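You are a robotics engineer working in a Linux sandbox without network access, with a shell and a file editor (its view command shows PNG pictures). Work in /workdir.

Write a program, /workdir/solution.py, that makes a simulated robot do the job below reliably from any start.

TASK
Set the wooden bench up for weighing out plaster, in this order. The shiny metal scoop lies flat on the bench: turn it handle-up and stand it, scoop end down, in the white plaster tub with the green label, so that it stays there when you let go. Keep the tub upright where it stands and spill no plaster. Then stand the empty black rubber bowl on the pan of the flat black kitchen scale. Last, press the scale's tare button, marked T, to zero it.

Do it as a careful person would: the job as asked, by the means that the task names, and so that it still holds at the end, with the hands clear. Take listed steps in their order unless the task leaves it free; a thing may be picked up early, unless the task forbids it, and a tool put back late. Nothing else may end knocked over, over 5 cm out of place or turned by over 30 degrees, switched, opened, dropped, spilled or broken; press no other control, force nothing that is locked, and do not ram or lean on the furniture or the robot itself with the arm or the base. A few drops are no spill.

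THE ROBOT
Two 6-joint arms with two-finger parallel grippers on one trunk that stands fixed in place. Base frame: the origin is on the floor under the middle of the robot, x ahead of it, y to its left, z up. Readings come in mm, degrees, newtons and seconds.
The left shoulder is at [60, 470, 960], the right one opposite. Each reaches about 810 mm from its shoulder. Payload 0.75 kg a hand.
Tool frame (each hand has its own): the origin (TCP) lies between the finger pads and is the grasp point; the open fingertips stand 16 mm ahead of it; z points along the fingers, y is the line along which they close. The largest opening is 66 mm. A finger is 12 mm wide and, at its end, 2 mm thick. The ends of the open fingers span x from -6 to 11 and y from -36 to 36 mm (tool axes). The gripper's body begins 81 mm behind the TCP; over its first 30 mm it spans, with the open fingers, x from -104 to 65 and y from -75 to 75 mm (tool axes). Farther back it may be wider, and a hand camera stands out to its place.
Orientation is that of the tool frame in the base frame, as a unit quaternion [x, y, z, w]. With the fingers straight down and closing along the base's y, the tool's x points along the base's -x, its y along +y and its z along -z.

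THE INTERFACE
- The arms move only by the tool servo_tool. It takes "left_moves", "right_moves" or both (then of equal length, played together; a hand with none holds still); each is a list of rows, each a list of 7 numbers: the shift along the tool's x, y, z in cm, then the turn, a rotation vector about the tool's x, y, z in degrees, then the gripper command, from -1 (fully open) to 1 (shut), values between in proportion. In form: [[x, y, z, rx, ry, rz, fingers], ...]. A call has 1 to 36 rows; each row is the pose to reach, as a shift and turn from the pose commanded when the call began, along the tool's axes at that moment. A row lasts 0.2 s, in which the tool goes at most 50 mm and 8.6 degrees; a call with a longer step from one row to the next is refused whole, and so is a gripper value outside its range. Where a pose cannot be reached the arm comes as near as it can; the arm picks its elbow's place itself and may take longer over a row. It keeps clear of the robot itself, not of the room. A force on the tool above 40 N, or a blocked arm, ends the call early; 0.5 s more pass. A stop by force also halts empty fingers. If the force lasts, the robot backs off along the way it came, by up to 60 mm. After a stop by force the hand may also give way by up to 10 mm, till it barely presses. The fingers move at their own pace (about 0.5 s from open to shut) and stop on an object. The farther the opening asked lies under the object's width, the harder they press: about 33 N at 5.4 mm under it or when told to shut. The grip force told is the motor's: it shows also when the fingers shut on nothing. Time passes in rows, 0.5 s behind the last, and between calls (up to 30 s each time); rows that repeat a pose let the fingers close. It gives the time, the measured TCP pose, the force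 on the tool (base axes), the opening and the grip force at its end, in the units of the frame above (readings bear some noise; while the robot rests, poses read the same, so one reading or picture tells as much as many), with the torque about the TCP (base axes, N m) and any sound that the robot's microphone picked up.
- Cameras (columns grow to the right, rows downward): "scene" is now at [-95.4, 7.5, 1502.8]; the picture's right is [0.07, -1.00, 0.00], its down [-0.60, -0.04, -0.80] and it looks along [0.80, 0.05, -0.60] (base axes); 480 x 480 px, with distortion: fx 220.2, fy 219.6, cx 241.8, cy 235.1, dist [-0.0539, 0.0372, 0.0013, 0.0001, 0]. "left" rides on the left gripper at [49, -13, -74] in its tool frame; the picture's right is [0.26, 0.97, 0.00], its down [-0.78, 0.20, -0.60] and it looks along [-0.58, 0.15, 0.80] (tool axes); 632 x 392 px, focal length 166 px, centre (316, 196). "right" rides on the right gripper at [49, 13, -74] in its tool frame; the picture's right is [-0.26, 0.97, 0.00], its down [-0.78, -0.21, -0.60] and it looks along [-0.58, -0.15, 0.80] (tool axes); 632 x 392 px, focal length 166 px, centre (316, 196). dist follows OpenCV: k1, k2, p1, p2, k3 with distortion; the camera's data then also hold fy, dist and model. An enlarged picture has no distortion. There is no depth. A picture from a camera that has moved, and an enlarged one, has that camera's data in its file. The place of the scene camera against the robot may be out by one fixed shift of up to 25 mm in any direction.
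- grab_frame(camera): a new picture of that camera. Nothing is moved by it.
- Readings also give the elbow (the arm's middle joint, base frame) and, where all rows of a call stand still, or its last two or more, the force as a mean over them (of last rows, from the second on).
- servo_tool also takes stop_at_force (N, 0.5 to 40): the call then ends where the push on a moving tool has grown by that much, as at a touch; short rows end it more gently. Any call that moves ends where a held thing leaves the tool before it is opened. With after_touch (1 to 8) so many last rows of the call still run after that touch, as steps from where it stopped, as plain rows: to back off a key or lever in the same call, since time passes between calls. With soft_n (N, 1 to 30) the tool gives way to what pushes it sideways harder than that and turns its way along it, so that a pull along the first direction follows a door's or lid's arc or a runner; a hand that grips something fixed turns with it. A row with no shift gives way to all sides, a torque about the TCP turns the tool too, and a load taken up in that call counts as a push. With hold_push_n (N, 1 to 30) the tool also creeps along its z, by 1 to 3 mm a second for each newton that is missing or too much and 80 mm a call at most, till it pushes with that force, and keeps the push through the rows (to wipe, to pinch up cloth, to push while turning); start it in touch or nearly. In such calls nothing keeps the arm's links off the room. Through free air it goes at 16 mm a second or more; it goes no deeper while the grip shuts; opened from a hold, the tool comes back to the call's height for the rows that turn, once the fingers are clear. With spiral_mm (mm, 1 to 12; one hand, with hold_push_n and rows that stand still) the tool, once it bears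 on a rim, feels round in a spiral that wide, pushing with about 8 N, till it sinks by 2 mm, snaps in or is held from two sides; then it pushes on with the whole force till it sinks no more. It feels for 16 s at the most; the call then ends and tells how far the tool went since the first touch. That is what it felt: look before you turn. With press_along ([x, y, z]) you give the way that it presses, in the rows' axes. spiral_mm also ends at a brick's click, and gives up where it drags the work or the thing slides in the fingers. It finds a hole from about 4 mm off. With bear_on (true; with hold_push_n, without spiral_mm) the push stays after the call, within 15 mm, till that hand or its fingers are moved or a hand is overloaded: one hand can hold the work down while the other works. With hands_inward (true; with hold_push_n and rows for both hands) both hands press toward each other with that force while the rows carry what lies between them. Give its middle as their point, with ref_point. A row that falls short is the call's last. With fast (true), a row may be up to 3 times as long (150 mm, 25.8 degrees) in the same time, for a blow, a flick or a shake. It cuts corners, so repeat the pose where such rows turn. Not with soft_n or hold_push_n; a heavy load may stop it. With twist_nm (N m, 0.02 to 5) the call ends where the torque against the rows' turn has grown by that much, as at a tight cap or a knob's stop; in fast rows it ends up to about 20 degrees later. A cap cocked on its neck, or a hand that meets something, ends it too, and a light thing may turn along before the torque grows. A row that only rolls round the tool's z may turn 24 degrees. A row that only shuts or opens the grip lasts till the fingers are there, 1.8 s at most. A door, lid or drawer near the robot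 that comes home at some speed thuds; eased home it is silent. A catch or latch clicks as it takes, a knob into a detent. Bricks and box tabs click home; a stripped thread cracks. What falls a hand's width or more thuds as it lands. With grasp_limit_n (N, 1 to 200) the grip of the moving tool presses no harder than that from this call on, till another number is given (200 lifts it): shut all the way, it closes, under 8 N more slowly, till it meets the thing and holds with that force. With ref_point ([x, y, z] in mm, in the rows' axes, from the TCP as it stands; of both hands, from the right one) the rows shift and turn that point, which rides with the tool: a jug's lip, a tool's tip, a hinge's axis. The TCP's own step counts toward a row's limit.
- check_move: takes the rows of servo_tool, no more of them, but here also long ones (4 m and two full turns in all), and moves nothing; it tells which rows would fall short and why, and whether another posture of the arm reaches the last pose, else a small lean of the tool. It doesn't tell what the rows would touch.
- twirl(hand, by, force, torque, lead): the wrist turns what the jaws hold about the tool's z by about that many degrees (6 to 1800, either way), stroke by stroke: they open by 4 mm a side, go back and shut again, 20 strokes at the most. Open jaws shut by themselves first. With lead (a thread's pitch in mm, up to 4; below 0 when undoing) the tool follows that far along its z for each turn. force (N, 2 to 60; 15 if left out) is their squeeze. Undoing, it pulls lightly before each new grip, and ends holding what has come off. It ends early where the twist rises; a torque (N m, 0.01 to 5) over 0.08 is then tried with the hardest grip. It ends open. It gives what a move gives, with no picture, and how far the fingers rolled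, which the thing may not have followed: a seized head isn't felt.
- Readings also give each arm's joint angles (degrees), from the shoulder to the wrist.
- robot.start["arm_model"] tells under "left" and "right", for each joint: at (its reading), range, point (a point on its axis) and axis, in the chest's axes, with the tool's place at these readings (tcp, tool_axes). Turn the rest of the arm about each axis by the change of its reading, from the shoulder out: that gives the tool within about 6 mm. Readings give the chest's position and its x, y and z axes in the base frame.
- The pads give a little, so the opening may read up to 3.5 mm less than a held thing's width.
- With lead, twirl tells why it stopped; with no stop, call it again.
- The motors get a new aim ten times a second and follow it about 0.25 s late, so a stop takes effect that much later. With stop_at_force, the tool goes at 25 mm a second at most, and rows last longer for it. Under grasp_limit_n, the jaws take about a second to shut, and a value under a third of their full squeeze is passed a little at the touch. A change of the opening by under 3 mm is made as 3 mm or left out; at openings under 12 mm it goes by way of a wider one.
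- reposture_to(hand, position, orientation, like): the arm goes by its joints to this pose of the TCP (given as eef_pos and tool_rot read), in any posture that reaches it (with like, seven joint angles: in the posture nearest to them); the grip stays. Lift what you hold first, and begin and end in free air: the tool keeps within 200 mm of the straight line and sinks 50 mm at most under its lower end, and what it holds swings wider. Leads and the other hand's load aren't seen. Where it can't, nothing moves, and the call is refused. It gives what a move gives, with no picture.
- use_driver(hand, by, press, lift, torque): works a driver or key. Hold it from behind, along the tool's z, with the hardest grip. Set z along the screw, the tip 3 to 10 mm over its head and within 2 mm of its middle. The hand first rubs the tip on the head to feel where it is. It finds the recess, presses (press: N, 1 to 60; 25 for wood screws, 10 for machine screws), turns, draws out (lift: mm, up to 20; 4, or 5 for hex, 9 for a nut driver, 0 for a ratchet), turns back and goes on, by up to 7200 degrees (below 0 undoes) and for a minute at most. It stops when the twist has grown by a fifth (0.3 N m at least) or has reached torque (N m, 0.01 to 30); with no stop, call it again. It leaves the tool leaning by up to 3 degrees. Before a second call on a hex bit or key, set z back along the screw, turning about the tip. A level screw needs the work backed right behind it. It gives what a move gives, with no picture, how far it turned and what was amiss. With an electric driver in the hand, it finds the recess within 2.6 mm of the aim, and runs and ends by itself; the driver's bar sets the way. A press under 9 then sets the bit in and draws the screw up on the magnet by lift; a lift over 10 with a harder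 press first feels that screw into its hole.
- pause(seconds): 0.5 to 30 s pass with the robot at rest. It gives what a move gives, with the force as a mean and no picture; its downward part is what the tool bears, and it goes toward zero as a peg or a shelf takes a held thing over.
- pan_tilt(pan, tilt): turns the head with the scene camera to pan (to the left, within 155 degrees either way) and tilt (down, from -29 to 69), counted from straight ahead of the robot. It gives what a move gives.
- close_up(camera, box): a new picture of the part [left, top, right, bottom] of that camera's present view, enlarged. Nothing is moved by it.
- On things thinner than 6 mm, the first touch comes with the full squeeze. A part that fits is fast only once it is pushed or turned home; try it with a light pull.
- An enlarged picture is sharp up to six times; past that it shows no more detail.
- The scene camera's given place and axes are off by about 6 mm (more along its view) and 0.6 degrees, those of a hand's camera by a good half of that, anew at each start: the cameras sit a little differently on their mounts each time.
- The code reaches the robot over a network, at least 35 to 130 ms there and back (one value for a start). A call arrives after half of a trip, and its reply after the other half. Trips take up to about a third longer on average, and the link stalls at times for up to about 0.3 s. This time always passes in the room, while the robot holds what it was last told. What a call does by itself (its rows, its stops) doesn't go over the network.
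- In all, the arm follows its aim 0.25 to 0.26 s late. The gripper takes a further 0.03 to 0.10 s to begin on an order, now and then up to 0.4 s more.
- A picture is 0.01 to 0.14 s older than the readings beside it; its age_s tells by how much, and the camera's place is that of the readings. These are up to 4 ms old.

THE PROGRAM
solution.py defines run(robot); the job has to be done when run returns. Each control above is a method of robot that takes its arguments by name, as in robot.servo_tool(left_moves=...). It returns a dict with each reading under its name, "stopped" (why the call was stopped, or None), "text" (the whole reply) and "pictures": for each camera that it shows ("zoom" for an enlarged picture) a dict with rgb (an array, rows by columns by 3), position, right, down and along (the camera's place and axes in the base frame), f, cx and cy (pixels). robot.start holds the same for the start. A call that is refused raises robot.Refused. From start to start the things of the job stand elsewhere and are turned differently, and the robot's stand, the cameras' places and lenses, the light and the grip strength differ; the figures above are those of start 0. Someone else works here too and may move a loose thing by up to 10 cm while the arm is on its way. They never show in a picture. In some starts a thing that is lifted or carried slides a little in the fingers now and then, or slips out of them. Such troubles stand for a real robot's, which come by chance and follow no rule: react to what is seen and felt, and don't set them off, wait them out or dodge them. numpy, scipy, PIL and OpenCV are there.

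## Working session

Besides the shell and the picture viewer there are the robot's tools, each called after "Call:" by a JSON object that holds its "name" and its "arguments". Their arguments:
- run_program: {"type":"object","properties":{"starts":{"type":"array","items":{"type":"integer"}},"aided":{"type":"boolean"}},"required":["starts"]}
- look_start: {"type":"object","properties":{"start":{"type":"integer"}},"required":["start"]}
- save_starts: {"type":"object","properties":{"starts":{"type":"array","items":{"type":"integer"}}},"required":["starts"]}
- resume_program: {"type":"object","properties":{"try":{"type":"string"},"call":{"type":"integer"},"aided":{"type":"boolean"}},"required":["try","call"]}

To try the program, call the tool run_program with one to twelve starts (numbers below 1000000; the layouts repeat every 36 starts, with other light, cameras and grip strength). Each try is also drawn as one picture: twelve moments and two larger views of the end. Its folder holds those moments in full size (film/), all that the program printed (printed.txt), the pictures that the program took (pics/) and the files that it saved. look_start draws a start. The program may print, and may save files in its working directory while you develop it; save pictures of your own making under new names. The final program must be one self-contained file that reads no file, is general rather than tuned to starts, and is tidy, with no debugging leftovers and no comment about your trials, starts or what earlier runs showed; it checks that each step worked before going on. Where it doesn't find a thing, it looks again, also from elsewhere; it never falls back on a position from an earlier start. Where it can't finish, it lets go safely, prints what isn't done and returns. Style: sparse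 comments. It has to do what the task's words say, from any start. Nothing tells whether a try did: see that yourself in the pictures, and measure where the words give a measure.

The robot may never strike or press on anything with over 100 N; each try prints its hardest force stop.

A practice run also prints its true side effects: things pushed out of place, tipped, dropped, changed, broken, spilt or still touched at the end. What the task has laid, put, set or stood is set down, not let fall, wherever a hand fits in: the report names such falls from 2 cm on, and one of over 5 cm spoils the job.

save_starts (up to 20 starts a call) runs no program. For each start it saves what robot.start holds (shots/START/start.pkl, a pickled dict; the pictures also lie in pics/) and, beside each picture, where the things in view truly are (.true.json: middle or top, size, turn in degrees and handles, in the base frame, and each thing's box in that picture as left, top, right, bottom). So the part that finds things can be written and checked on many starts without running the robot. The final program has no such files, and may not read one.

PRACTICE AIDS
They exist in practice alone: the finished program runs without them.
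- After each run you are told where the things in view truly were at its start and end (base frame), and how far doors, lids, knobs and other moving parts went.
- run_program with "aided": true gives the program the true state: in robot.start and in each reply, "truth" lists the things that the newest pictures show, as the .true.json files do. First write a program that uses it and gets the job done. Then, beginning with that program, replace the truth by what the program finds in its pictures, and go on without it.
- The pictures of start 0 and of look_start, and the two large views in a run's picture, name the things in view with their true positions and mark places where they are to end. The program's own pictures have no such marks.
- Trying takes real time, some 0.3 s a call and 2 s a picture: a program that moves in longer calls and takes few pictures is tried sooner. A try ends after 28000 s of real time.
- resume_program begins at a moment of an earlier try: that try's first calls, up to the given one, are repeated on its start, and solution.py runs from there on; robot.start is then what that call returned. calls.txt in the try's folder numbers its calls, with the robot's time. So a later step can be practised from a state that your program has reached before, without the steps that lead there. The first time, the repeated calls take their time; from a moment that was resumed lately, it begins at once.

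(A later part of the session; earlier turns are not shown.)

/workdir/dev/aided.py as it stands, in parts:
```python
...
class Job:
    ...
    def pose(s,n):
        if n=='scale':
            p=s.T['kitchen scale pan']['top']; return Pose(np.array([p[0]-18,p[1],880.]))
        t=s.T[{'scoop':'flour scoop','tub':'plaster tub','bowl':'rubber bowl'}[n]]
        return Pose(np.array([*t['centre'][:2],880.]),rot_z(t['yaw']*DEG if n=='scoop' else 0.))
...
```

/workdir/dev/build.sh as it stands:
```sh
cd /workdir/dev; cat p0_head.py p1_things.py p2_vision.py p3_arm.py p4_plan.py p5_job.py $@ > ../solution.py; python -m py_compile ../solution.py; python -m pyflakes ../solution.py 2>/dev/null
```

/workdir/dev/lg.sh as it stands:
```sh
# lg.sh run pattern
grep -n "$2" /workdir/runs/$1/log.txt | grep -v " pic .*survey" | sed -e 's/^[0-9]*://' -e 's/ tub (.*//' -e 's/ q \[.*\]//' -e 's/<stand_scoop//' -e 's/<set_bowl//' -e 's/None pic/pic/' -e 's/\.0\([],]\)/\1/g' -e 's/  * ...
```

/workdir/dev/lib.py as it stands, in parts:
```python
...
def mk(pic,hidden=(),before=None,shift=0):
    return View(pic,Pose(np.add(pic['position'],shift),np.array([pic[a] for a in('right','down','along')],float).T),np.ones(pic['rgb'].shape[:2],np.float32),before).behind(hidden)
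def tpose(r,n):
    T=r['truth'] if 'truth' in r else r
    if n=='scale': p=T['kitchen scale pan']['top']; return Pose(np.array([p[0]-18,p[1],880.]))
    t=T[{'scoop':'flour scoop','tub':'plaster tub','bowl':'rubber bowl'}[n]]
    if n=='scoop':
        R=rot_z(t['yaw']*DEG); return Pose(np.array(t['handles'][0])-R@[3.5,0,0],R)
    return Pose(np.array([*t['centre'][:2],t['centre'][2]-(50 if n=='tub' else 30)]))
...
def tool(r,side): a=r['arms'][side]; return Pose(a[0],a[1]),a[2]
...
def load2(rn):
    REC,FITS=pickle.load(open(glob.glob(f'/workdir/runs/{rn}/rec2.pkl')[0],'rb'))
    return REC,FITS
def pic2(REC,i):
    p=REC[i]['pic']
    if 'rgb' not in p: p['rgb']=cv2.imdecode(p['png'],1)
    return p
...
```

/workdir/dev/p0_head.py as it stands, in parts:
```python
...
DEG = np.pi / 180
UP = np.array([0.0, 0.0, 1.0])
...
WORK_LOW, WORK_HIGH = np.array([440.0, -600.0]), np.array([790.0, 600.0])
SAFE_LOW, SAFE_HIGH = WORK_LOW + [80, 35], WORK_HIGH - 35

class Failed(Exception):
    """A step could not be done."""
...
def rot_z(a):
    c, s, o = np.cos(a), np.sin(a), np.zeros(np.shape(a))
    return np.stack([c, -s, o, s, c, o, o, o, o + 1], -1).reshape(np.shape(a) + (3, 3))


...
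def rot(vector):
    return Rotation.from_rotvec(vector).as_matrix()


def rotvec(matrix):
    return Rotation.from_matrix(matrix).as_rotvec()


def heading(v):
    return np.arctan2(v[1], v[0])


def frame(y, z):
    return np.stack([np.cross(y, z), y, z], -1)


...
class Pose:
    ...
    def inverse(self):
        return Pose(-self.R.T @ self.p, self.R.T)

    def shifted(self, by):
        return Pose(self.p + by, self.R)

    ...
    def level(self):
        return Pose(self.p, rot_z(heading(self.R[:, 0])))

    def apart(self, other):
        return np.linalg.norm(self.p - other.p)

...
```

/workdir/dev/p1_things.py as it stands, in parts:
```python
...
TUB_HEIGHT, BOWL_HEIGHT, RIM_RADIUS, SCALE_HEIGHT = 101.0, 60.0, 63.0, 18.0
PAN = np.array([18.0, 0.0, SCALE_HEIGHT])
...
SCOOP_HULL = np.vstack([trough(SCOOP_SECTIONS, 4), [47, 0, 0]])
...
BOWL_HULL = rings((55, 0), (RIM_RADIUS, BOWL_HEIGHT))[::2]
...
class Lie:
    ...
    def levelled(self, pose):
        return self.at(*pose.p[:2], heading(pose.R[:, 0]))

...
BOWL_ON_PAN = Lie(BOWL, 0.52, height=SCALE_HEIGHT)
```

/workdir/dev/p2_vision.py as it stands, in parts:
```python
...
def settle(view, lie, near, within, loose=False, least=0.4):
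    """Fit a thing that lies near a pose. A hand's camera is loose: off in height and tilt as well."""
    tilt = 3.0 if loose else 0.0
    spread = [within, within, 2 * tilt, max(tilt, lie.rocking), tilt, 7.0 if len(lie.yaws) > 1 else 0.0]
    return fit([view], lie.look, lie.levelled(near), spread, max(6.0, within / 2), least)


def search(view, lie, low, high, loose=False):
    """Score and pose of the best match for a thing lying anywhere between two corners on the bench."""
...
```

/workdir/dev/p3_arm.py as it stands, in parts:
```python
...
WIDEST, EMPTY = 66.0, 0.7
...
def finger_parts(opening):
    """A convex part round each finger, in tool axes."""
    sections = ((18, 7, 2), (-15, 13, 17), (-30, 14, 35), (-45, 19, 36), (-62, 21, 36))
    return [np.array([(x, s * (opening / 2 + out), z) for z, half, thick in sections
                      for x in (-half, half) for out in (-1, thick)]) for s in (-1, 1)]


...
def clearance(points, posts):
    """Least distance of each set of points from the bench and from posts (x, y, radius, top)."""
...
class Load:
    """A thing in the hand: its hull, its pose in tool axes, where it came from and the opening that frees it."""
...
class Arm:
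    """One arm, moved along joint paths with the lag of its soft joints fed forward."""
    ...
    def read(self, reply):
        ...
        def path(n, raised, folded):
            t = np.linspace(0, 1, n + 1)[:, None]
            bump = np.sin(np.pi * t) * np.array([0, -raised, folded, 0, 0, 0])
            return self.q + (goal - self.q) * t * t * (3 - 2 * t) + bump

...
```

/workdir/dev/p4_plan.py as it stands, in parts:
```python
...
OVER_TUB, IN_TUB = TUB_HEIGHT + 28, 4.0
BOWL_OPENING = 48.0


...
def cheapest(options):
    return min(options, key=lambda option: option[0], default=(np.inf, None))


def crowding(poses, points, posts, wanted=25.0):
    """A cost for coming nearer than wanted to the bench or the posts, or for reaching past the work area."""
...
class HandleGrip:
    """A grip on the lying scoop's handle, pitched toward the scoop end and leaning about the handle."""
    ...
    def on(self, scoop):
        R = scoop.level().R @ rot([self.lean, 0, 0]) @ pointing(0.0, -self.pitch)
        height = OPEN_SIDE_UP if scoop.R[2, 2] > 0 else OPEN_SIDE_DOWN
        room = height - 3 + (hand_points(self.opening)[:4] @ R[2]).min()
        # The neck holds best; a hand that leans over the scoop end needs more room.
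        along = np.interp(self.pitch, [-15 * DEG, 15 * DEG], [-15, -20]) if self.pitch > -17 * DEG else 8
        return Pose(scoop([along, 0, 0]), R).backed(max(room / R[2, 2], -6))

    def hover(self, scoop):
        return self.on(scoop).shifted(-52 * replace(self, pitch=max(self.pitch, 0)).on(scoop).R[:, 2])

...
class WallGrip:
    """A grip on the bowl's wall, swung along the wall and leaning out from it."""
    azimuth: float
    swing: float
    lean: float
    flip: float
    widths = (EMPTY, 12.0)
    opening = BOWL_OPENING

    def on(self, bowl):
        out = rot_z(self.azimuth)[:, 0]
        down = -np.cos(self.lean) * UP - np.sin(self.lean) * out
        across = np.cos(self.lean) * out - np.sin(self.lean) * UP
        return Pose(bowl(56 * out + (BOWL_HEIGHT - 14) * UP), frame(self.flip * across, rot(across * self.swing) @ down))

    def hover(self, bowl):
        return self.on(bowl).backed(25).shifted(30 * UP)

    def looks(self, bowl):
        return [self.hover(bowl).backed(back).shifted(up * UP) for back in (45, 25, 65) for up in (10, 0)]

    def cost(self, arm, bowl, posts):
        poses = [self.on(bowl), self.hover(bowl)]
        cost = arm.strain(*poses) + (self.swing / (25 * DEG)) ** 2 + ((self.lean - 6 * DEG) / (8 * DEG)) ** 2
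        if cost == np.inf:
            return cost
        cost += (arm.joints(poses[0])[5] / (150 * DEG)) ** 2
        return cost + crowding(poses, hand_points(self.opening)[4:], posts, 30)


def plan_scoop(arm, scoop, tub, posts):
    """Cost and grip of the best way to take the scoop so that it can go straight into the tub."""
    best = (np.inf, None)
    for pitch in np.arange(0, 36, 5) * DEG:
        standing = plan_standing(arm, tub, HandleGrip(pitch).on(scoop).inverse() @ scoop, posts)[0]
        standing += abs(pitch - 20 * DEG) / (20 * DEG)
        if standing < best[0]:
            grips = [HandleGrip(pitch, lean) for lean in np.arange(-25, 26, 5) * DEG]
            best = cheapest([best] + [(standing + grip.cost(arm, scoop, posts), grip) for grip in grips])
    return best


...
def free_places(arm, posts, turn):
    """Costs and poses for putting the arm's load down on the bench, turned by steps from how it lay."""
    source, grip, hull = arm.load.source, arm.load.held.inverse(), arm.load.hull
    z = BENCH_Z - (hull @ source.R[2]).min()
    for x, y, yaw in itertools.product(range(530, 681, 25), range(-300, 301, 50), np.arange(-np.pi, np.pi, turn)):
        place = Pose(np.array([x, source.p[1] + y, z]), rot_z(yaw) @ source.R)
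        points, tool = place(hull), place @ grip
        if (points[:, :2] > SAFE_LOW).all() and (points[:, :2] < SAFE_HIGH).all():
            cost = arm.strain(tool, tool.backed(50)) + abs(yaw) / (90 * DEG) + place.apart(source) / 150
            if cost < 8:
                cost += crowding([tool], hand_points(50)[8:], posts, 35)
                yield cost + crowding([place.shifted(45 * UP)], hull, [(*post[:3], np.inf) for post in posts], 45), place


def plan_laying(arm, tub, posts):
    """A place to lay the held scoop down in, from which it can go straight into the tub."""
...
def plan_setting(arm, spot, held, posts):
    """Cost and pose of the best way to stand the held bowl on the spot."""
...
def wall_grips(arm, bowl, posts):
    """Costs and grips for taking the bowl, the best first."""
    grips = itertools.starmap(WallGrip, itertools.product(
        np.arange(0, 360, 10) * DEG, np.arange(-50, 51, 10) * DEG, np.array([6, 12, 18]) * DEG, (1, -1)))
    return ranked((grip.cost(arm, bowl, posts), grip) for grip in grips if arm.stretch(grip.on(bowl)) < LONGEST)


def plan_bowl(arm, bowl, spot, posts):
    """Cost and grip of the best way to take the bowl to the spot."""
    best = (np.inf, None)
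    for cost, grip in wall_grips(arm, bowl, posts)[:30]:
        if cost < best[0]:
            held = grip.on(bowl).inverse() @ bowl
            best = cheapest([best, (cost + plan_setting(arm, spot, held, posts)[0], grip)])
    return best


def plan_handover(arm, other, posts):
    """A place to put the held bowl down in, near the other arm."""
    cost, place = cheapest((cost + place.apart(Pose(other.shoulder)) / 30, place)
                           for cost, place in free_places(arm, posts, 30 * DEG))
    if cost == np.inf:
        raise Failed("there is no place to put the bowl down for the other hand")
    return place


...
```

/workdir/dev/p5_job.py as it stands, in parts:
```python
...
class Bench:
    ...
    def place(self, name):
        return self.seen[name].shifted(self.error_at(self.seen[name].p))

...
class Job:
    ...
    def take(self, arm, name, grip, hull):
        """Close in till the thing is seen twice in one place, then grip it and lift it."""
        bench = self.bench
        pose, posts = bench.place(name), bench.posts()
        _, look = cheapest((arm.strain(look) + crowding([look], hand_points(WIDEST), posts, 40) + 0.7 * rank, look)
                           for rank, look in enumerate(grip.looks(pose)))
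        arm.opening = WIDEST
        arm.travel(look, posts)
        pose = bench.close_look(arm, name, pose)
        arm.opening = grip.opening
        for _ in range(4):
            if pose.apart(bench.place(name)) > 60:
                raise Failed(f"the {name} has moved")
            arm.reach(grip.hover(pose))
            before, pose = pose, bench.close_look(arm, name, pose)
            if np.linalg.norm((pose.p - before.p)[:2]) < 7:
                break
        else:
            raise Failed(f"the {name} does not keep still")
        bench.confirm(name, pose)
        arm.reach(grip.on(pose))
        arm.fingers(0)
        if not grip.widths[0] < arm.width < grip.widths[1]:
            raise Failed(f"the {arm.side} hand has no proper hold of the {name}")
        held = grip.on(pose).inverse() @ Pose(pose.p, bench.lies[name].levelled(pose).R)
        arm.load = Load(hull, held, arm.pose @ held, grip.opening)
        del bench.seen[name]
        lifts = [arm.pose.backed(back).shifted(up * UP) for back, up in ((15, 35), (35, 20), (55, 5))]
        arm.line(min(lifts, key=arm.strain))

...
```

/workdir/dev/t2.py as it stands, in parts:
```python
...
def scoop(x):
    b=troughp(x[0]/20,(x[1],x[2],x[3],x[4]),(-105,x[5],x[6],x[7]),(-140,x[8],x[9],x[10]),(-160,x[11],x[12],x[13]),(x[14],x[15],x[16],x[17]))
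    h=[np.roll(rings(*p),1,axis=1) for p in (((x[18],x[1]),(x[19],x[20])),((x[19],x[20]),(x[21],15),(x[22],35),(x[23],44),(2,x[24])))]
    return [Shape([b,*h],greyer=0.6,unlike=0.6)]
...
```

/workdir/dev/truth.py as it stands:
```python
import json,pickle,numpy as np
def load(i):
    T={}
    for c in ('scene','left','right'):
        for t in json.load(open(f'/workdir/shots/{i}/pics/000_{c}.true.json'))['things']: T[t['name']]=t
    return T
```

View /workdir/m.png

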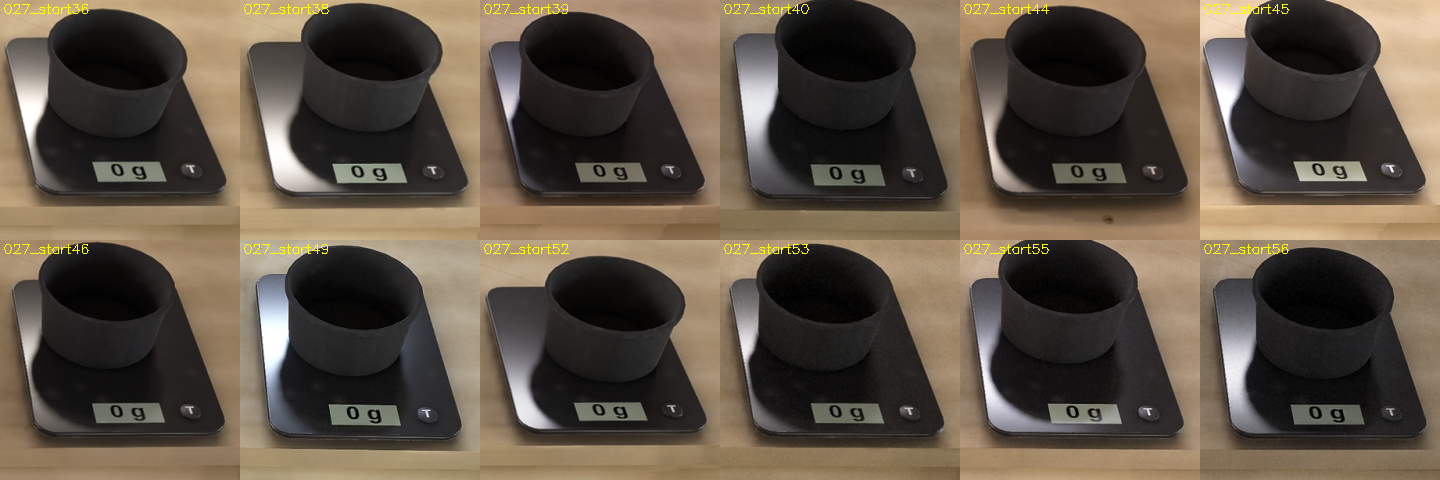

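```bash
cd /workdir/dev && for a in "45 66 86" "45 96 108" "55 172 192" "55 204 216"; do set -- $a; echo "== $1"; awk -v a=$2 -v b=$3 '$1+0>=a && $1+0<=b && $3!="pic"' ../runs/027_start$1/log.txt | sed -e 's/<set_bowl//' -e 's/ F \[[^]]*\]//' -e 's/  */ /g' | grep -v "survey\|park" | cut -c1-135; done; grep "close_look:scale" ../runs/027_start{45,55}/log.txt | grep fit | cut -c1-150
```

```text
== 45
66 119.7 travel<take:bowl right [ 582.8 -156.5 1077.1] w 66.1 q [25.5, 25.8, 0.0, 60.6, 20.6, 55.2, -52.3] 
67 121.7 travel<take:bowl right [ 580.7 -105.7 1018.2] w 66.1 q [29.7, 33.2, 0.0, 58.8, 21.9, 51.6, -53.0] 
70 124.6 reach<take:bowl right [589.8 -83.2 979.7] w 48.1 q [31.4, 39.0, 0.0, 56.0, 21.1, 48.5, -51.8] 
73 127.9 reach<take:bowl right [599.2 -69.7 930.4] w 48.1 q [32.0, 44.8, 0.0, 54.9, 22.9, 44.0, -53.9] 
74 129.5 fingers<take:bowl right [600.4 -68.3 931.9] w 4.1 q [32.0, 44.8, 0.0, 54.9, 23.1, 43.4, -54.1] 
75 131.3 take:bowl right [586.2 -87.7 974.1] w 4.1 q [31.0, 37.7, 0.0, 59.4, 22.9, 46.6, -54.2] 
76 135.0 travel<put_down right [ 564.9 -231.7 981.6] w 4.1 q [29.6, 17.5, 0.0, 91.5, -22.6, 32.9, 15.2] 
77 136.2 reach<put_down right [ 565.2 -233.1 966.5] w 4.1 q [29.4, 18.4, 0.0, 93.0, -24.1, 30.7, 16.6] 
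78 137.4 feel<put_down right [ 564.9 -233.7 961.2] w 4.1 q [29.4, 18.8, 0.0, 93.6, -24.9, 29.9, 17.6] 
79 138.6 feel<put_down right [ 565.3 -233.3 954.5] w 4.1 q [29.4, 19.3, 0.0, 94.1, -25.6, 29.0, 18.3] 
80 139.8 feel<put_down right [ 565.2 -233.5 948.7] w 4.1 q [29.4, 19.7, 0.0, 94.7, -26.4, 28.0, 19.2] 
81 141.0 feel<put_down right [ 565.8 -233.3 946.2] w 4.1 q [29.4, 19.9, 0.0, 95.0, -27.2, 27.3, 20.0] 
82 142.2 feel<put_down right [ 566.6 -233.3 946. ] w 4.1 q [29.4, 20.0, 0.0, 95.3, -28.2, 26.5, 21.0] 
83 143.6 fingers<put_down right [ 565.8 -233.8 937.6] w 48.2 q [29.4, 20.7, 0.0, 95.6, -28.5, 26.2, 21.4] 
84 145.6 withdraw<put_down right [ 542.2 -238.5 1011.1] w 48.2 q [30.4, 11.9, 0.0, 93.5, -21.7, 37.1, 14.0] 
== 45
96 171.3 reach<take:bowl right [ 573.4 -246. 953.1] w 48.1 q [23.8, 34.8, 0.0, 59.8, -0.7, 73.6, -26.7] 
97 172.9 fingers<take:bowl right [ 573.9 -247.1 951.8] w 2.2 q [23.8, 34.9, 0.0, 59.7, -1.1, 73.6, -26.4] 
98 174.7 take:bowl right [ 561.9 -250.6 1009.9] w 2.2 q [23.9, 31.7, 0.0, 54.1, -0.9, 82.6, -26.3] 
99 177.1 travel<put_down right [ 557.4 -245.8 988.9] w 2.2 q [24.8, 30.7, 0.0, 59.9, -1.4, 77.5, -25.4] 
100 178.3 reach<put_down right [ 557.5 -244.8 972.4] w 2.2 q [24.8, 31.0, 0.0, 62.6, -1.3, 74.6, -25.3] 
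101 179.5 feel<put_down right [ 557.1 -243.8 967.5] w 2.2 q [24.8, 31.2, 0.0, 63.2, -1.0, 73.8, -25.6] 
102 180.7 feel<put_down right [ 557.3 -243.6 961.9] w 2.2 q [24.8, 31.3, 0.0, 64.0, -1.0, 72.8, -25.6] 
103 181.9 feel<put_down right [ 557.7 -243.5 955.5] w 2.2 q [24.8, 31.5, 0.0, 64.9, -1.0, 71.8, -25.6] 
104 183.1 feel<put_down right [ 558.1 -243.2 951.8] w 2.2 q [24.8, 31.7, 0.0, 65.4, -1.0, 71.0, -25.6] 
105 184.3 feel<put_down right [ 558.2 -243.4 951.5] w 2.2 q [24.8, 31.2, 0.0, 66.2, -1.1, 70.0, -25.6] 
106 185.7 fingers<put_down right [ 557.5 -243.5 943.1] w 48.2 q [24.8, 31.8, 0.0, 66.7, -1.1, 69.6, -25.6] 
107 187.9 withdraw<put_down right [ 545.9 -247. 1028.1] w 48.2 q [24.8, 28.3, 0.0, 56.4, -0.5, 83.4, -26.0] 
== 55
172 348.4 travel<take:bowl right [ 569.5 -15.1 1009.4] w 66.0 q [46.8, 39.0, 0.0, 55.5, -28.5, 38.9, 59.8] 
175 351.4 reach<take:bowl right [591.3 4.5 980.6] w 48.0 q [46.5, 48.5, 0.0, 43.4, -26.3, 41.3, 57.2] 
178 354.6 reach<take:bowl right [606.8 11.3 933.4] w 48.0 q [45.8, 55.6, 0.0, 38.9, -26.6, 38.9, 57.7] 
179 356.0 fingers<take:bowl right [608.8 11.6 934.4] w 3.0 q [45.8, 55.8, 0.0, 38.5, -27.3, 38.7, 58.3] 
180 357.8 take:bowl right [569.3 -7.5 967.9] w 3.0 q [47.4, 42.2, 0.0, 57.6, -32.6, 35.4, 64.8] 
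181 361.6 travel<put_down right [ 668.6 -221.9 973.1] w 3.0 q [13.0, 39.8, 0.0, 60.7, 46.0, 46.8, -41.3] 
182 362.6 reach<put_down right [ 671.9 -222.6 965.1] w 3.0 q [12.9, 40.6, 0.0, 61.2, 47.2, 45.4, -43.3] 
183 363.9 feel<put_down right [ 671.2 -222.6 959.4] w 2.5 q [12.9, 40.7, 0.0, 62.1, 48.0, 44.8, -44.4] 
184 365.1 feel<put_down right [ 670.5 -223.1 952.3] w 2.5 q [12.9, 40.9, 0.0, 63.1, 48.8, 44.0, -45.6] 
185 366.3 feel<put_down right [ 671.1 -223.1 947.6] w 2.5 q [12.9, 41.2, 0.0, 63.4, 49.4, 43.4, -46.5] 
186 367.5 feel<put_down right [ 671.5 -223. 943.7] w 2.5 q [12.8, 41.6, 0.0, 63.6, 50.2, 43.1, -47.2] 
187 368.7 feel<put_down right [ 672.3 -224.2 942.8] w 2.5 q [12.7, 41.6, 0.0, 64.0, 51.3, 42.7, -47.6] 
188 369.9 feel<put_down right [ 674. -224.4 941.9] w 2.7 q [12.6, 41.7, 0.0, 64.5, 52.3, 41.7, -48.1] 
189 371.3 fingers<put_down right [ 672. -221.7 933.8] w 48.4 q [13.0, 42.2, 0.0, 64.7, 52.3, 41.6, -49.4] 
190 373.3 withdraw<put_down right [ 655.1 -244.4 1004.4] w 48.3 q [11.0, 33.8, 0.0, 65.7, 46.9, 48.1, -43.1] 
== 55
204 400.3 reach<take:bowl right [ 653.9 -228.6 953.2] w 48.0 q [24.6, 40.6, 0.0, 54.4, -9.9, 54.7, 41.4] 
205 401.9 fingers<take:bowl right [ 654.5 -229. 952.4] w 3.3 q [24.5, 40.6, 0.0, 54.4, -9.7, 54.5, 41.3] 
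206 403.7 take:bowl right [ 624.5 -234.1 1002.4] w 3.1 q [25.4, 32.5, 0.0, 59.1, -9.9, 58.4, 41.5] 
207 406.2 travel<put_down right [ 643.4 -232.6 984.6] w 3.1 q [21.6, 35.4, 0.0, 58.0, 2.2, 53.9, 18.9] 
208 407.4 reach<put_down right [ 642.3 -233.6 965.3] w 3.1 q [21.5, 35.9, 0.0, 60.6, 2.3, 51.4, 18.7] 
209 408.6 feel<put_down right [ 642.6 -233.3 958.9] w 3.1 q [21.5, 36.5, 0.0, 60.7, 2.4, 51.2, 18.9] 
210 409.8 feel<put_down right [ 643.4 -233.1 954.4] w 3.1 q [21.5, 36.6, 0.0, 61.4, 2.4, 50.1, 19.0] 
211 411.0 feel<put_down right [ 644.4 -233.1 949.9] w 3.3 q [21.5, 36.9, 0.0, 61.8, 2.4, 49.2, 19.0] 
212 412.2 feel<put_down right [ 645. -232.9 949.6] w 3.3 q [21.5, 36.8, 0.0, 62.1, 2.4, 48.6, 19.0] 
213 413.4 feel<put_down right [ 645.5 -232.9 949.4] w 3.3 q [21.5, 36.5, 0.0, 62.9, 2.4, 47.4, 19.0] 
214 414.9 fingers<put_down right [ 643.3 -233.3 936.1] w 47.9 q [21.5, 37.1, 0.0, 64.1, 2.6, 46.6, 18.5] 
215 417.1 withdraw<put_down right [ 626.5 -242.2 1015.9] w 47.9 q [21.3, 30.7, 0.0, 59.9, 2.4, 57.4, 18.8] 
../runs/027_start45/log.txt:      fit 25 close_look:scale<look_at_scale<stand_scoop SCALE 0.84 [ 572.5 -281.9  881.8] d [ 6.4 16.9  1.8] [ 0.1 -0.9 -5
../runs/027_start45/log.txt:      fit 111 close_look:scale<look_at_scale<tare SCALE 0.89 [ 570.8 -280.8  880.3] d [-1.8  1.1  0.3] [ 0.1 -0.4 -4.5]
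../runs/027_start45/log.txt:      fit 112 close_look:scale<tare SCALE 0.95 [ 567.8 -285.4  880. ] d [-3.  -4.6 -0. ] [ 0.8 -0.1 -0.4]
../runs/027_start45/log.txt:      fit 113 close_look:scale<tare SCALE 0.94 [ 568.1 -285.8  880.3] d [ 0.3 -0.5  0.3] [ 0.7 -0.  -0.2]
../runs/027_start55/log.txt:      fit 25 close_look:scale<look_at_scale<stand_scoop SCALE 0.85 [ 619.2 -178.1  884.4] d [12.5 27.3  4.4] [-3.3 -2.8  0
../runs/027_start55/log.txt:      fit 168 close_look:scale<look_at_scale<tare SCALE 0.86 [ 618.6 -178.1  880. ] d [ 0.2 -0.2 -0. ] [-1.1  0.2  0.6]
../runs/027_start55/log.txt:      fit 169 close_look:scale<tare SCALE 0.93 [ 612.7 -172.6  882. ] d [-5.9  5.5  2. ] [-2.2  0.2  1.7]
../runs/027_start55/log.txt:      fit 170 close_look:scale<tare SCALE 0.92 [ 612.8 -172.1  882.1] d [0.1 0.5 2.1] [-2.2  0.4  0.2]
```

```bash
cd /workdir/dev && grep -n "def set_bowl" -A32 p5_old.py | head -60; for f in ../runs/01[1-4]*/log.txt; do echo $f $(grep "fit.*scale<set_bowl" $f | sed -e 's/.*SCALE //' -e 's/\] \[.*/]/' -e 's/\[[^]]*\] d//' -e 's/  */ /g' | head -4) "|" $(grep " pic " $f | tail -n 1 | sed -e 's/.*bowl (\(\[[^]]*\]\).*/\1/'); done
```

```text
325:    def set_bowl(self):
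326-        bench = self.bench
327-        if np.linalg.norm(self.bowl_offset()) < 20:
328-            return
329-        bowl, pan, posts = bench.place("bowl"), bench.place("scale")(PAN), bench.posts("bowl")
330-        cost, grip, arm = cheapest((*plan_bowl(arm, bowl, pan, posts), arm) for arm in self.arms)
331-        if cost == np.inf:
332-            raise Failed("the bowl is out of reach")
333-        self.take(arm, "bowl", grip, BOWL_HULL)
334-        self.put_down(arm, plan_setting(arm, pan, arm.load.held, posts)[1])
335-        bench.seen["bowl"], bench.lies["bowl"] = bench.seen["scale"] @ Pose(PAN), BOWL_ON_PAN
336-        if np.linalg.norm(self.bowl_offset()) > 20:
337-            raise Failed("the bowl does not stand in the middle of the pan")
338-
339-    def tare(self):
340-        bench = self.bench
341-        scale = self.look_at_scale()
342-        arm, press = self.plan_press(scale)
343-        arm.opening = 0
344-        for _ in range(4):
345-            arm.reach(Pose(scale(BUTTON) + 20 * UP, press.R).backed(16), within=2.5)
346-            before, scale = scale, bench.close_look(arm, "scale", scale)
347-            if np.linalg.norm(scale(BUTTON) - before(BUTTON)) < 4:
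348-                break
349-        press = Pose(scale(BUTTON), press.R).backed(16)
350-        arm.reach(press.shifted(8 * UP), within=2.5)
351-        arm.feel(press, 30, step=3.0, lag=16.0)
352-        arm.line(press.shifted(100 * UP))
353-        self.park()
354-        self.find("scale")
355-        if not shows_zero(bench.scene_at(bench.seen["scale"]), bench.seen["scale"]):
356-            raise Failed("the scale does not show zero")
357-
../runs/011_start0/log.txt | [569.0, -101.0, 910.0]
../runs/011_start14/log.txt | [587.0, -78.0, 910.0]
../runs/011_start21/log.txt | [679.0, -93.0, 910.0]
../runs/011_start25/log.txt | [556.0, -106.0, 910.0]
../runs/012_start11/log.txt | [712.0, -102.0, 910.0]
../runs/012_start15/log.txt | [625.0, 16.0, 910.0]
../runs/012_start19/log.txt | [630.0, 34.0, 910.0]
../runs/012_start28/log.txt | [496.0, 93.0, 910.0]
../runs/012_start31/log.txt | [652.0, -46.0, 910.0]
../runs/012_start6/log.txt | [593.0, -72.0, 910.0]
../runs/013_start19/log.txt 0.63 [ 2.5 -1.7 0. ] 0.64 [-1.3 -1.3 0. ] 0.65 [-1.6 -1.4 0. ] 0.82 [-0.3 -1.2 0. ] | [632.0, -186.0, 928.0]
../runs/013_start6/log.txt 0.78 [-0.4 -2. 0. ] 0.78 [-0.2 -1.8 0. ] | [575.0, -277.0, 928.0]
../runs/014_start11/log.txt 0.35 [83.1 -8. -0.9] 0.52 [14.9 3.3 0.3] | [637.0, -272.0, 928.0]
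../runs/014_start28/log.txt 0.37 [-0.7 -6.1 -7.1] 0.33 [-3.9 22.2 -2. ] 0.4 [ 6.1 8.6 -5.6] 0.34 [-1.1 21.8 -2.1] | [576.0, -189.0, 928.0]
```

```bash
cd /workdir/dev && cat /tmp/tp?.txt | sort -n | sed -e 's/scoop.*| //' | awk '$3>6' ; cat > moves.py <<'EOF'
import re,sys,glob,numpy as np
for f in sorted(glob.glob(f'/workdir/runs/{sys.argv[1]}*/log.txt')):
    last={}; grip=False; out=[]
    for l in open(f):
        if 'fingers<take' in l: grip=True
        if ' pic ' in l:
            for n,m in re.findall(r'(scoop|tub|bowl) \((\[.*?\], [-\d.]+, \d+)',l):
                v=np.array(eval(m.replace(']','').replace('[','')),float)
                if n in last and np.linalg.norm(v[:3]-last[n][:3])>12 and not grip: out.append((l.split()[0],n,last[n].astype(int).tolist(),v.astype(int).tolist()))
                last[n]=v
            if 'survey' in l and 'search' not in l: grip=False
    if out: print(f.split('/')[-2],out)
EOF
python moves.py 0[12]; for s in 40 49; do grep -E "pic .*(survey|close_look:scoop|take_scoop|held_scoop)" ../runs/027_start$s/log.txt | grep -v search_scene | sed -e 's/ tub .*//' -e 's/<[a-z_<:]*//' | cut -c1-100 | head -14; done
```

```text
11 bowl 6.8 sw50 l12 s582 left 0
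15 bowl 6.2 sw-50 l12 s578 left 0
19 bowl 10.8 sw50 l18 s587 left 4
32 bowl 6.1 sw50 l12 s578 left 0
011_start0 [('20', 'scoop', [579, 360, 901, -84, 0], [511, 315, 901, -104, 21])]
011_start14 [('21', 'scoop', [561, 365, 901, -123, 0], [576, 302, 901, -120, 21])]
011_start25 [('22', 'scoop', [577, 357, 901, 140, 0], [600, 418, 901, 129, 21])]
014_start11 [('24', 'scoop', [586, 259, 901, 52, 0], [685, 268, 901, 36, 0])]
027_start36 [('21', 'scoop', [579, 360, 901, -84, 0], [621, 424, 901, -76, 0])]
027_start38 [('25', 'scoop', [676, 365, 901, 113, 0], [706, 448, 901, 105, 21])]
027_start40 [('107', 'bowl', [528, 0, 910, 157, 0], [622, 26, 910, 161, 0])]
027_start44 [('95', 'bowl', [641, -238, 928, -120, 0], [591, -227, 928, -120, 0])]
027_start49 [('22', 'scoop', [529, 417, 901, -135, 0], [598, 363, 901, -129, 21])]
027_start53 [('74', 'bowl', [503, -31, 910, 84, 0], [588, -70, 910, 87, 0])]
027_start56 [('24', 'scoop', [548, 220, 901, 89, 0], [598, 300, 901, 86, 0])]
4 None pic 0 survey scoop ([553.0, 371.0, 901.0], 150.0, 0, [[496.0, 402.0, 905.0]])
5 None pic 1 survey scoop ([553.0, 371.0, 901.0], 150.0, 0, [[496.0, 402.0, 905.0]])
22 None pic 11 close_look:scoop scoop ([553.0, 371.0, 901.0], 150.0, 0, [[496.0, 402.0, 905.0]])
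25 None pic 12 close_look:scoop scoop ([553.0, 371.0, 901.0], 150.0, 0, [[496.0, 402.0, 905.0]])
36 None pic 13 survey scoop ([539.0, 369.0, 901.0], 150.0, 21, [[481.0, 400.0, 905.0]])
51 None pic 22 close_look:scoop scoop ([539.0, 369.0, 901.0], 150.0, 21, [[481.0, 400.0, 905.0]])
54 None pic 23 close_look:scoop scoop ([539.0, 369.0, 901.0], 150.0, 21, [[481.0, 400.0, 905.0]])
59 None pic 24 take_scoop scoop ([532.0, 372.0, 946.0], 150.0, 23, [[474.0, 402.0, 950.0]])
63 None pic 25 views scoop ([634.0, 180.0, 1115.0], 70.0, 95, [[637.0, 192.0, 1179.0]])
64 None pic 26 views scoop ([634.0, 180.0, 1115.0], 70.0, 95, [[637.0, 192.0, 1179.0]])
68 None pic 27 views scoop ([637.0, 183.0, 1098.0], 80.0, 94, [[638.0, 192.0, 1163.0]])
69 None pic 28 views scoop ([637.0, 183.0, 1098.0], 80.0, 94, [[638.0, 192.0, 1163.0]])
72 None pic 29 views scoop ([638.0, 180.0, 1096.0], 103.0, 96, [[635.0, 192.0, 1161.0]])
73 None pic 30 views scoop ([638.0, 180.0, 1096.0], 103.0, 96, [[635.0, 192.0, 1161.0]])
4 None pic 0 survey scoop ([529.0, 417.0, 901.0], -135.0, 0, [[483.0, 370.0, 905.0]])
5 None pic 1 survey scoop ([529.0, 417.0, 901.0], -135.0, 0, [[483.0, 370.0, 905.0]])
22 None pic 11 close_look:scoop scoop ([598.0, 363.0, 901.0], -129.0, 21, [[559.0, 311.0, 905.0]])
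27 None pic 12 survey scoop ([598.0, 363.0, 901.0], -129.0, 21, [[559.0, 311.0, 905.0]])
42 None pic 21 close_look:scoop scoop ([598.0, 363.0, 901.0], -129.0, 21, [[559.0, 311.0, 905.0]])
45 None pic 22 close_look:scoop scoop ([598.0, 363.0, 901.0], -129.0, 21, [[559.0, 311.0, 905.0]])
50 None pic 23 take_scoop scoop ([596.0, 359.0, 938.0], -130.0, 35, [[560.0, 312.0, 964.0]])
65 None pic 24 survey scoop ([588.0, 362.0, 901.0], -128.0, 21, [[549.0, 309.0, 905.0]])
80 None pic 33 close_look:scoop scoop ([588.0, 362.0, 901.0], -128.0, 21, [[549.0, 309.0, 905.0]])
84 None pic 34 close_look:scoop scoop ([588.0, 362.0, 901.0], -128.0, 21, [[549.0, 309.0, 905.0]])
89 None pic 35 take_scoop scoop ([584.0, 357.0, 952.0], -128.0, 21, [[546.0, 304.0, 956.0]])
92 None pic 36 views scoop ([684.0, 123.0, 1115.0], -170.0, 92, [[675.0, 126.0, 1180.0]])
93 None pic 37 views scoop ([684.0, 123.0, 1115.0], -170.0, 92, [[675.0, 126.0, 1180.0]])
98 None pic 38 views scoop ([686.0, 114.0, 1103.0], 121.0, 96, [[680.0, 124.0, 1167.0]])
```

```bash
cd /workdir/dev && export OMP_NUM_THREADS=1 OPENBLAS_NUM_THREADS=1; cat > ed.py <<'EOF'
def sub(f,a,b):
    s=open(f).read(); assert s.count(a)==1,(f,a,s.count(a)); open(f,'w').write(s.replace(a,b))
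EOF
python - <<'EOF'
from ed import sub
sub('p0_head.py','SAFE_LOW, SAFE_HIGH = WORK_LOW + [80, 35], WORK_HIGH - 35','SAFE_LOW, SAFE_HIGH = WORK_LOW + [50, 35], WORK_HIGH - 35')
sub('p4_plan.py','''    for x, y, yaw in itertools.product(range(530, 681, 25), range(-300, 301, 50), np.arange(-np.pi, np.pi, turn)):''',
'''    for x, y, yaw in itertools.product(range(550, 676, 25), range(-320, 321, 40), np.arange(-np.pi, np.pi, turn)):''')
sub('p4_plan.py','''                yield cost + crowding([place.shifted(45 * UP)], hull, [(*post[:3], np.inf) for post in posts], 45), place''',
'''                yield cost + crowding([place.shifted(45 * UP)], hull, [(*post[:3], np.inf) for post in posts], 35), place''')
sub('p4_plan.py','place.apart(Pose(other.shoulder)) / 30','place.apart(Pose(other.shoulder)) / 15')
EOF
cat > t_mc.py <<'EOF'
exec(open('/workdir/dev/lib.py').read())
from truth import load
class Rb: pass
np.set_printoptions(precision=0,suppress=True)
what=sys.argv[2]; rng=np.random.default_rng(int(sys.argv[1])+10*int(sys.argv[3]))
def post(n,p): 
    m,r,h={'tub':([0,0,0],63,101),'tub2':([0,0,0],80,230),'bowl':([0,0,0],63,60),'scale':([0,0,0],115,18)}[n]; return (*p(m)[:2],r,880+h)
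for i in range(int(sys.argv[1]),36,2):
    r=Rb(); r.start=pickle.load(open(f'../shots/{i}/start.pkl','rb'))
    A=[Arm(r,'left'),Arm(r,'right')]; T=load(i)
    sc,tub,bowl,scale=[tpose(T,n) for n in ('scoop','tub','bowl','scale')]
    best=lambda plan,*a: cheapest((*plan(arm,*a),arm) for arm in A)
    def jog(p,turn):
        a=rng.uniform(0,7); return Pose(p.p+rng.uniform(50,100)*np.array([np.cos(a),np.sin(a),0]),rot_z(rng.uniform(-turn,turn)*DEG)@p.R)
    t0=time.time(); o=f'{i} '
    try:
        if what!='bowl':
            while True:
                tb=jog(tub,0) if what=='tub' else tub
                s=sc if what=='tub' else jog(sc,20 if what=='scoop' else 180)
                if what=='drop' and rng.random()<.5: s=Pose(s.p-11*UP,s.R@rot([np.pi,0,0]))
                P=[post('tub',tb),post('bowl',bowl),post('scale',scale)]; h=s(SCOOP_HULL)
                if clearance(h+50*UP,[(*q[:3],np.inf) for q in P])>8 and 490<s([-62,0,0])[0]<770 and h[:,0].max()<820 and 495<tb.p[0] and tb.apart(bowl)>135: break
            o+=f'{s.p[:2]} {heading(s.R[:,0])/DEG:.0f} {"up" if s.R[2,2]>0 else "down"} tub {tb.p[:2]} '
            for k in range(4):
                c,g,arm=best(plan_scoop,s,tb,P); o+=f' plan {c:.0f}'
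                if c<=9+30*k: o+=' OK'; break
                c,g,arm=best(plan_any_grip,s,P); o+=f' any {c:.0f}'
                if c==np.inf: raise Failed('out of reach')
                arm.load=Load(SCOOP_HULL,g.on(s).inverse()@s,s,50)
                s=plan_laying(arm,tb,P); o+=f' lay {s.p[:2]} {heading(s.R[:,0])/DEG:.0f}'
        else:
            P=[post('tub2',tub),post('scale',scale)]
            while True:
                b=jog(bowl,0); l=scale.inverse()(b.p)
                if b.apart(tub)>135 and 495<b.p[0]<770 and (abs(l[0])>175 or abs(l[1])>150): break
            o+=f'{b.p[:2]} '
            for k in range(4):
                c,g,arm=best(plan_bowl,b,scale(PAN),P); o+=f' plan {c:.0f}'
                if c<=20+30*k: o+=' OK'; break
                c,g,arm=best(lambda arm: cheapest(wall_grips(arm,b,P))); o+=f' {arm.side} {c:.0f}'
                if c==np.inf: raise Failed('out of reach')
                arm.load=Load(BOWL_HULL,g.on(b).inverse()@b,b,50)
                b=plan_handover(arm,A[1],P).level(); b=Pose(b.p); o+=f' put {b.p[:2]}'
    except Failed as e: o+=f' FAIL {e}'
    print(o,f'({time.time()-t0:.0f}s)',flush=True)
EOF
cat > mc.sh <<'EOF'
export OMP_NUM_THREADS=1 OPENBLAS_NUM_THREADS=1
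python t_mc.py 0 $1 ${2:-0} > /tmp/mc0.txt & python t_mc.py 1 $1 ${2:-0} > /tmp/mc1.txt; wait; cat /tmp/mc?.txt | sort -n > /tmp/mc_$1.txt
echo "$1: $(grep -c OK /tmp/mc_$1.txt) of $(wc -l < /tmp/mc_$1.txt)"
EOF
sh mc.sh bowl; grep -v "^[0-9]* \[[^]]*\]  plan [0-9] OK" /tmp/mc_bowl.txt; sh mc.sh scoop; grep -v "OK" /tmp/mc_scoop.txt;  sh mc.sh tub; grep -v "OK" /tmp/mc_tub.txt; sh mc.sh drop; grep -v "OK" /tmp/mc_drop.txt
```

```text
bowl: 31 of 36
2 [703. -43.]  plan 36 right 36 put [575.  -3.] plan 3 OK (1s)
7 [673.  54.]  plan inf left inf FAIL out of reach (1s)
8 [651.  10.]  plan 12 OK (0s)
10 [711.  -5.]  plan inf left inf FAIL out of reach (0s)
15 [699.  37.]  plan inf left inf FAIL out of reach (0s)
16 [736. -59.]  plan inf left inf FAIL out of reach (0s)
28 [546. 178.]  plan inf left 0 put [575. 258.] plan inf left 0 put [575. 258.] plan inf left 0 put [575. 258.] plan inf left 0 put [575. 258.] (6s)
31 [639.  41.]  plan inf left 4 put [575.   1.] plan 3 OK (1s)
33 [700. -48.]  plan 20 OK (0s)
scoop: 35 of 36
16 [642. 176.] 173 up tub [624.  79.]  plan inf any inf FAIL out of reach (0s)
tub: 33 of 36
2 [650. 422.] 113 up tub [782. 143.]  plan inf any 1 FAIL there is no place to lay the scoop down for a better grip (1s)
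13 [486. 372.] -136 up tub [768. 148.]  plan inf any 0 FAIL there is no place to lay the scoop down for a better grip (1s)
28 [650. 359.] 28 up tub [731.  64.]  plan inf any 1 FAIL there is no place to lay the scoop down for a better grip (0s)
drop: 36 of 36
```

```bash
cd /workdir/dev && export OMP_NUM_THREADS=1 OPENBLAS_NUM_THREADS=1; grep -c "range(550, 676" p4_plan.py; python - <<'EOF'
from ed import sub
sub('p4_plan.py','''BOWL_OPENING = 48.0
''','''BOWL_OPENING, WALL_LEAN = 48.0, 5 * DEG
''')
sub('p4_plan.py','''    widths = (EMPTY, 12.0)
    opening = BOWL_OPENING

    def on(self, bowl):''','''    widths = (EMPTY, 12.0)

    @property
    def opening(self):
        return float(np.interp(self.lean, [20 * DEG, 45 * DEG], [BOWL_OPENING, WIDEST]))

    def on(self, bowl):''')
sub('p4_plan.py','''        return Pose(bowl(56 * out + (BOWL_HEIGHT - 14) * UP), frame(self.flip * across, rot(across * self.swing) @ down))
''','''        depth = np.interp(self.lean, [30 * DEG, 55 * DEG], [14, 4])
        return Pose(bowl(57.5 * out + BOWL_HEIGHT * UP + depth * down),
                    frame(self.flip * across, rot(across * self.swing) @ down))

    def held(self, bowl):
        """The bowl in tool axes, once the pads have tipped it till its wall lies along them."""
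        rim = Pose(bowl(rot_z(self.azimuth) @ [57.5, 0, BOWL_HEIGHT]))
        tip = Pose(np.zeros(3), rot(rot_z(self.azimuth)[:, 1] * (self.lean - WALL_LEAN)))
        return self.on(bowl).inverse() @ rim @ tip @ rim.inverse() @ Pose(bowl.p)
''')
sub('p4_plan.py','((self.lean - 6 * DEG) / (8 * DEG)) ** 2','((self.lean - WALL_LEAN) / (12 * DEG)) ** 2')
sub('p4_plan.py','np.array([6, 12, 18]) * DEG','np.arange(5, 56, 10) * DEG')
sub('p4_plan.py','''            held = grip.on(bowl).inverse() @ bowl
            best = cheapest([best, (cost + plan_setting(arm, spot, held, posts)[0], grip)])''','''            best = cheapest([best, (cost + plan_setting(arm, spot, grip.held(bowl), posts)[0], grip)])''')
sub('p4_plan.py','''    def hover(self, scoop):''','''    def held(self, scoop):
        return self.on(scoop).inverse() @ scoop.level() @ Pose(np.zeros(3), rot([np.pi * (scoop.R[2, 2] < 0), 0, 0]))

    def hover(self, scoop):''')
sub('p4_plan.py','HandleGrip(pitch).on(scoop).inverse() @ scoop','HandleGrip(pitch).held(scoop)')
sub('p5_job.py','''        held = grip.on(pose).inverse() @ Pose(pose.p, bench.lies[name].levelled(pose).R)
        arm.load = Load(hull, held, arm.pose @ held, grip.opening)
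''','''        lying = Pose(pose.p, bench.lies[name].levelled(pose).R)
        arm.load = Load(hull, grip.held(lying), arm.pose @ grip.on(pose).inverse() @ lying, grip.opening)
''')
sub('p4_plan.py','''        return self.on(scoop).inverse() @ scoop.level() @ Pose(np.zeros(3), rot([np.pi * (scoop.R[2, 2] < 0), 0, 0]))''','''        return self.on(scoop).inverse() @ scoop''')
sub('t_mc.py','arm.load=Load(BOWL_HULL,g.on(b).inverse()@b,b,50)','arm.load=Load(BOWL_HULL,g.held(b),b,50)')
sub('t_mc.py',"o+=f' plan {c:.0f}'\n                if c<=20","o+=f' plan {c:.0f}'+(f' sw{g.swing/DEG:.0f} l{g.lean/DEG:.0f}' if g else '')\n                if c<=20")
sub('t_mc.py',"o+=f' {arm.side} {c:.0f}'","o+=f' {arm.side} {c:.0f}'+(f' sw{g.swing/DEG:.0f} l{g.lean/DEG:.0f}' if g else '')")
EOF
python - <<'EOF'
exec(open('/workdir/dev/lib.py').read())
b=Pose(np.array([600.,0,880]))
for lean in (5,25,45):
    g=WallGrip(2.5,0.3,lean*DEG,1); h=g.held(b); print(lean,h.p,rotvec(h.R)/DEG)
EOF
sh mc.sh bowl; grep -v "^[0-9]* \[[^]]*\]  plan [0-4] " /tmp/mc_bowl.txt
```

```text
1
5 [-15.  -52.1  48.5] [-73.4 148.8 -17.7]
25 [-15.  -52.1  48.5] [-73.4 148.8 -17.7]
45 [-16.8 -52.1  54.2] [-73.4 148.8 -17.7]
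bowl: 32 of 36
1 [673. -67.]  plan 5 sw-50 l15 OK (1s)
2 [703. -43.]  plan 15 sw-50 l35 OK (1s)
3 [680. -86.]  plan 5 sw-50 l5 OK (1s)
7 [673.  54.]  plan 35 sw-30 l55 right 35 sw-30 l55 FAIL there is no place to put the bowl down for the other hand (2s)
8 [651.  10.]  plan 12 sw50 l25 OK (1s)
10 [711.  -5.]  plan 26 sw-30 l55 right 26 sw30 l55 put [600. -45.] plan 2 sw-30 l15 OK (3s)
15 [699.  37.]  plan 61 sw-50 l55 left 23 sw0 l55 put [575. 317.] plan inf left 0 sw0 l5 put [575. 317.] plan inf left 0 sw0 l5 put [575. 317.] plan inf left 0 sw0 l5 put [575. 317.] (11s)
16 [736. -59.]  plan 25 sw-30 l55 right 20 sw0 l55 FAIL there is no place to put the bowl down for the other hand (1s)
20 [646. -24.]  plan 5 sw-50 l15 OK (1s)
23 [607.   6.]  plan 5 sw50 l5 OK (1s)
26 [634.  24.]  plan 8 sw-50 l25 OK (1s)
27 [668. -44.]  plan 7 sw50 l5 OK (1s)
28 [546. 178.]  plan 41 sw-40 l55 left 0 sw0 l5 put [575. 258.] plan inf left 0 sw0 l5 put [575. 258.] plan inf left 0 sw0 l5 put [575. 258.] plan inf left 0 sw0 l5 put [575. 258.] (13s)
31 [639.  41.]  plan 14 sw50 l35 OK (1s)
33 [700. -48.]  plan 14 sw-50 l35 OK (1s)
34 [689. -69.]  plan 7 sw-50 l15 OK (1s)
```

```bash
cd /workdir/dev && export OMP_NUM_THREADS=1 OPENBLAS_NUM_THREADS=1; cat > t19.py <<'EOF'
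exec(open('/workdir/dev/lib.py').read())
for d in sorted(glob.glob('/workdir/runs/027*')+glob.glob('/workdir/runs/016*')):
    REC,FITS=load2(os.path.basename(d))
    for k,F in enumerate(FITS):
        if F['tag']=='close_look:scale<look_at_scale<tare':
            r=REC[F['views'][0]['id']]; p,w=tool(r,'right'); v=mk(r['pic'] if 'rgb' in r['pic'] else pic2(REC,F['views'][0]['id']),map(p,finger_parts(w)))
            sc=Pose(*F['pose']); s,b=settle(v,BOWL_ON_PAN,sc@Pose(PAN),18.0,True,0.3)
            tb=tpose(r,'bowl').p; tp=tpose(r,'scale')(PAN)
            s2,b2=search(v,BOWL_ON_PAN,sc(PAN)-120,sc(PAN)+120,True)
            print(os.path.basename(d),f"scale {F['score']:.2f} bowl {s:.2f}",b.p-sc(PAN),'true',tb-tp,f'search {s2:.2f}',b2.p-sc(PAN))
EOF
python t19.py; grep -n "scoop_stands" ../runs/027_start55/log.txt | cut -c1-60 | head -3; grep "pic .*views" ../runs/027_start55/log.txt | tail -n 1 | cut -c1-60
```

```text
016_start15 scale 0.89 bowl 0.84 [3.7 6.1 2.6] true [6. 7. 0.] search 0.85 [3.8 6.2 2.5]
016_start32 scale 0.87 bowl 0.82 [-8.6 -6.5  0.2] true [-9. -7.  0.] search 0.82 [-8.4 -6.2 -0. ]
016_start5 scale 0.89 bowl 0.81 [-9.2  6.5  2.2] true [-8.  7.  0.] search 0.73 [-6.5  5.3  0.7]
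027_start36 scale 0.90 bowl 0.82 [-7.3  0.   1.5] true [-6.  0.  0.] search 0.77 [-5.1  0.3  0.7]
027_start38 scale 0.91 bowl 0.82 [  5.1 -12.2   2.1] true [  5. -14.   0.] search 0.83 [  5.7 -12.9   2.1]
027_start39 scale 0.90 bowl 0.84 [-2.  10.4  2.6] true [-2. 11.  0.] search 0.75 [ 1.1 10.5  0.5]
027_start40 scale 0.89 bowl 0.83 [ 2.4 -5.8  2.6] true [ 6. -6.  0.] search 0.83 [ 4.8 -6.   1.3]
027_start44 scale 0.87 bowl 0.85 [ 4.6 -7.4  4.2] true [ 6. -8.  0.] search 0.85 [ 7.6 -7.7  2.6]
027_start44 scale 0.87 bowl 0.83 [-2.8  4.   2.9] true [-3.  3.  0.] search 0.83 [-0.2  4.4  1.2]
027_start45 scale 0.89 bowl 0.84 [14.1 -3.9  4.2] true [16. -1.  0.] search 0.84 [16.1 -3.4  3.1]
027_start46 scale 0.89 bowl 0.85 [7.1 7.6 2.9] true [8. 8. 0.] search 0.85 [9.  7.4 1.9]
027_start49 scale 0.88 bowl 0.84 [-3.2  3.8  1.9] true [-2.  4.  0.] search 0.84 [-2.1  4.4  1. ]
027_start52 scale 0.91 bowl 0.83 [ -7.6 -13.3   1.1] true [ -9. -14.   0.] search 0.82 [ -5.2 -14.5  -0.4]
027_start53 scale 0.90 bowl 0.82 [6.  8.1 2.8] true [ 5. 10.  0.] search 0.81 [9.4 9.3 0.3]
027_start55 scale 0.86 bowl 0.86 [11.8  7.3 10.4] true [15.  5.  0.] search 0.85 [17.8  8.8  7.3]
027_start56 scale 0.88 bowl 0.86 [-3.9 -2.8  1. ] true [-5. -3.  0.] search 0.86 [-2.9 -2.8  0.5]
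100:87 None pic 26 views<scoop_stands<stand_scoop scoop ([58
101:      fit 65 views<scoop_stands<stand_scoop TUB 0.75 [61
102:88 None pic 27 views<scoop_stands<stand_scoop scoop ([58
88 None pic 27 views<scoop_stands<stand_scoop scoop ([588.0,
```

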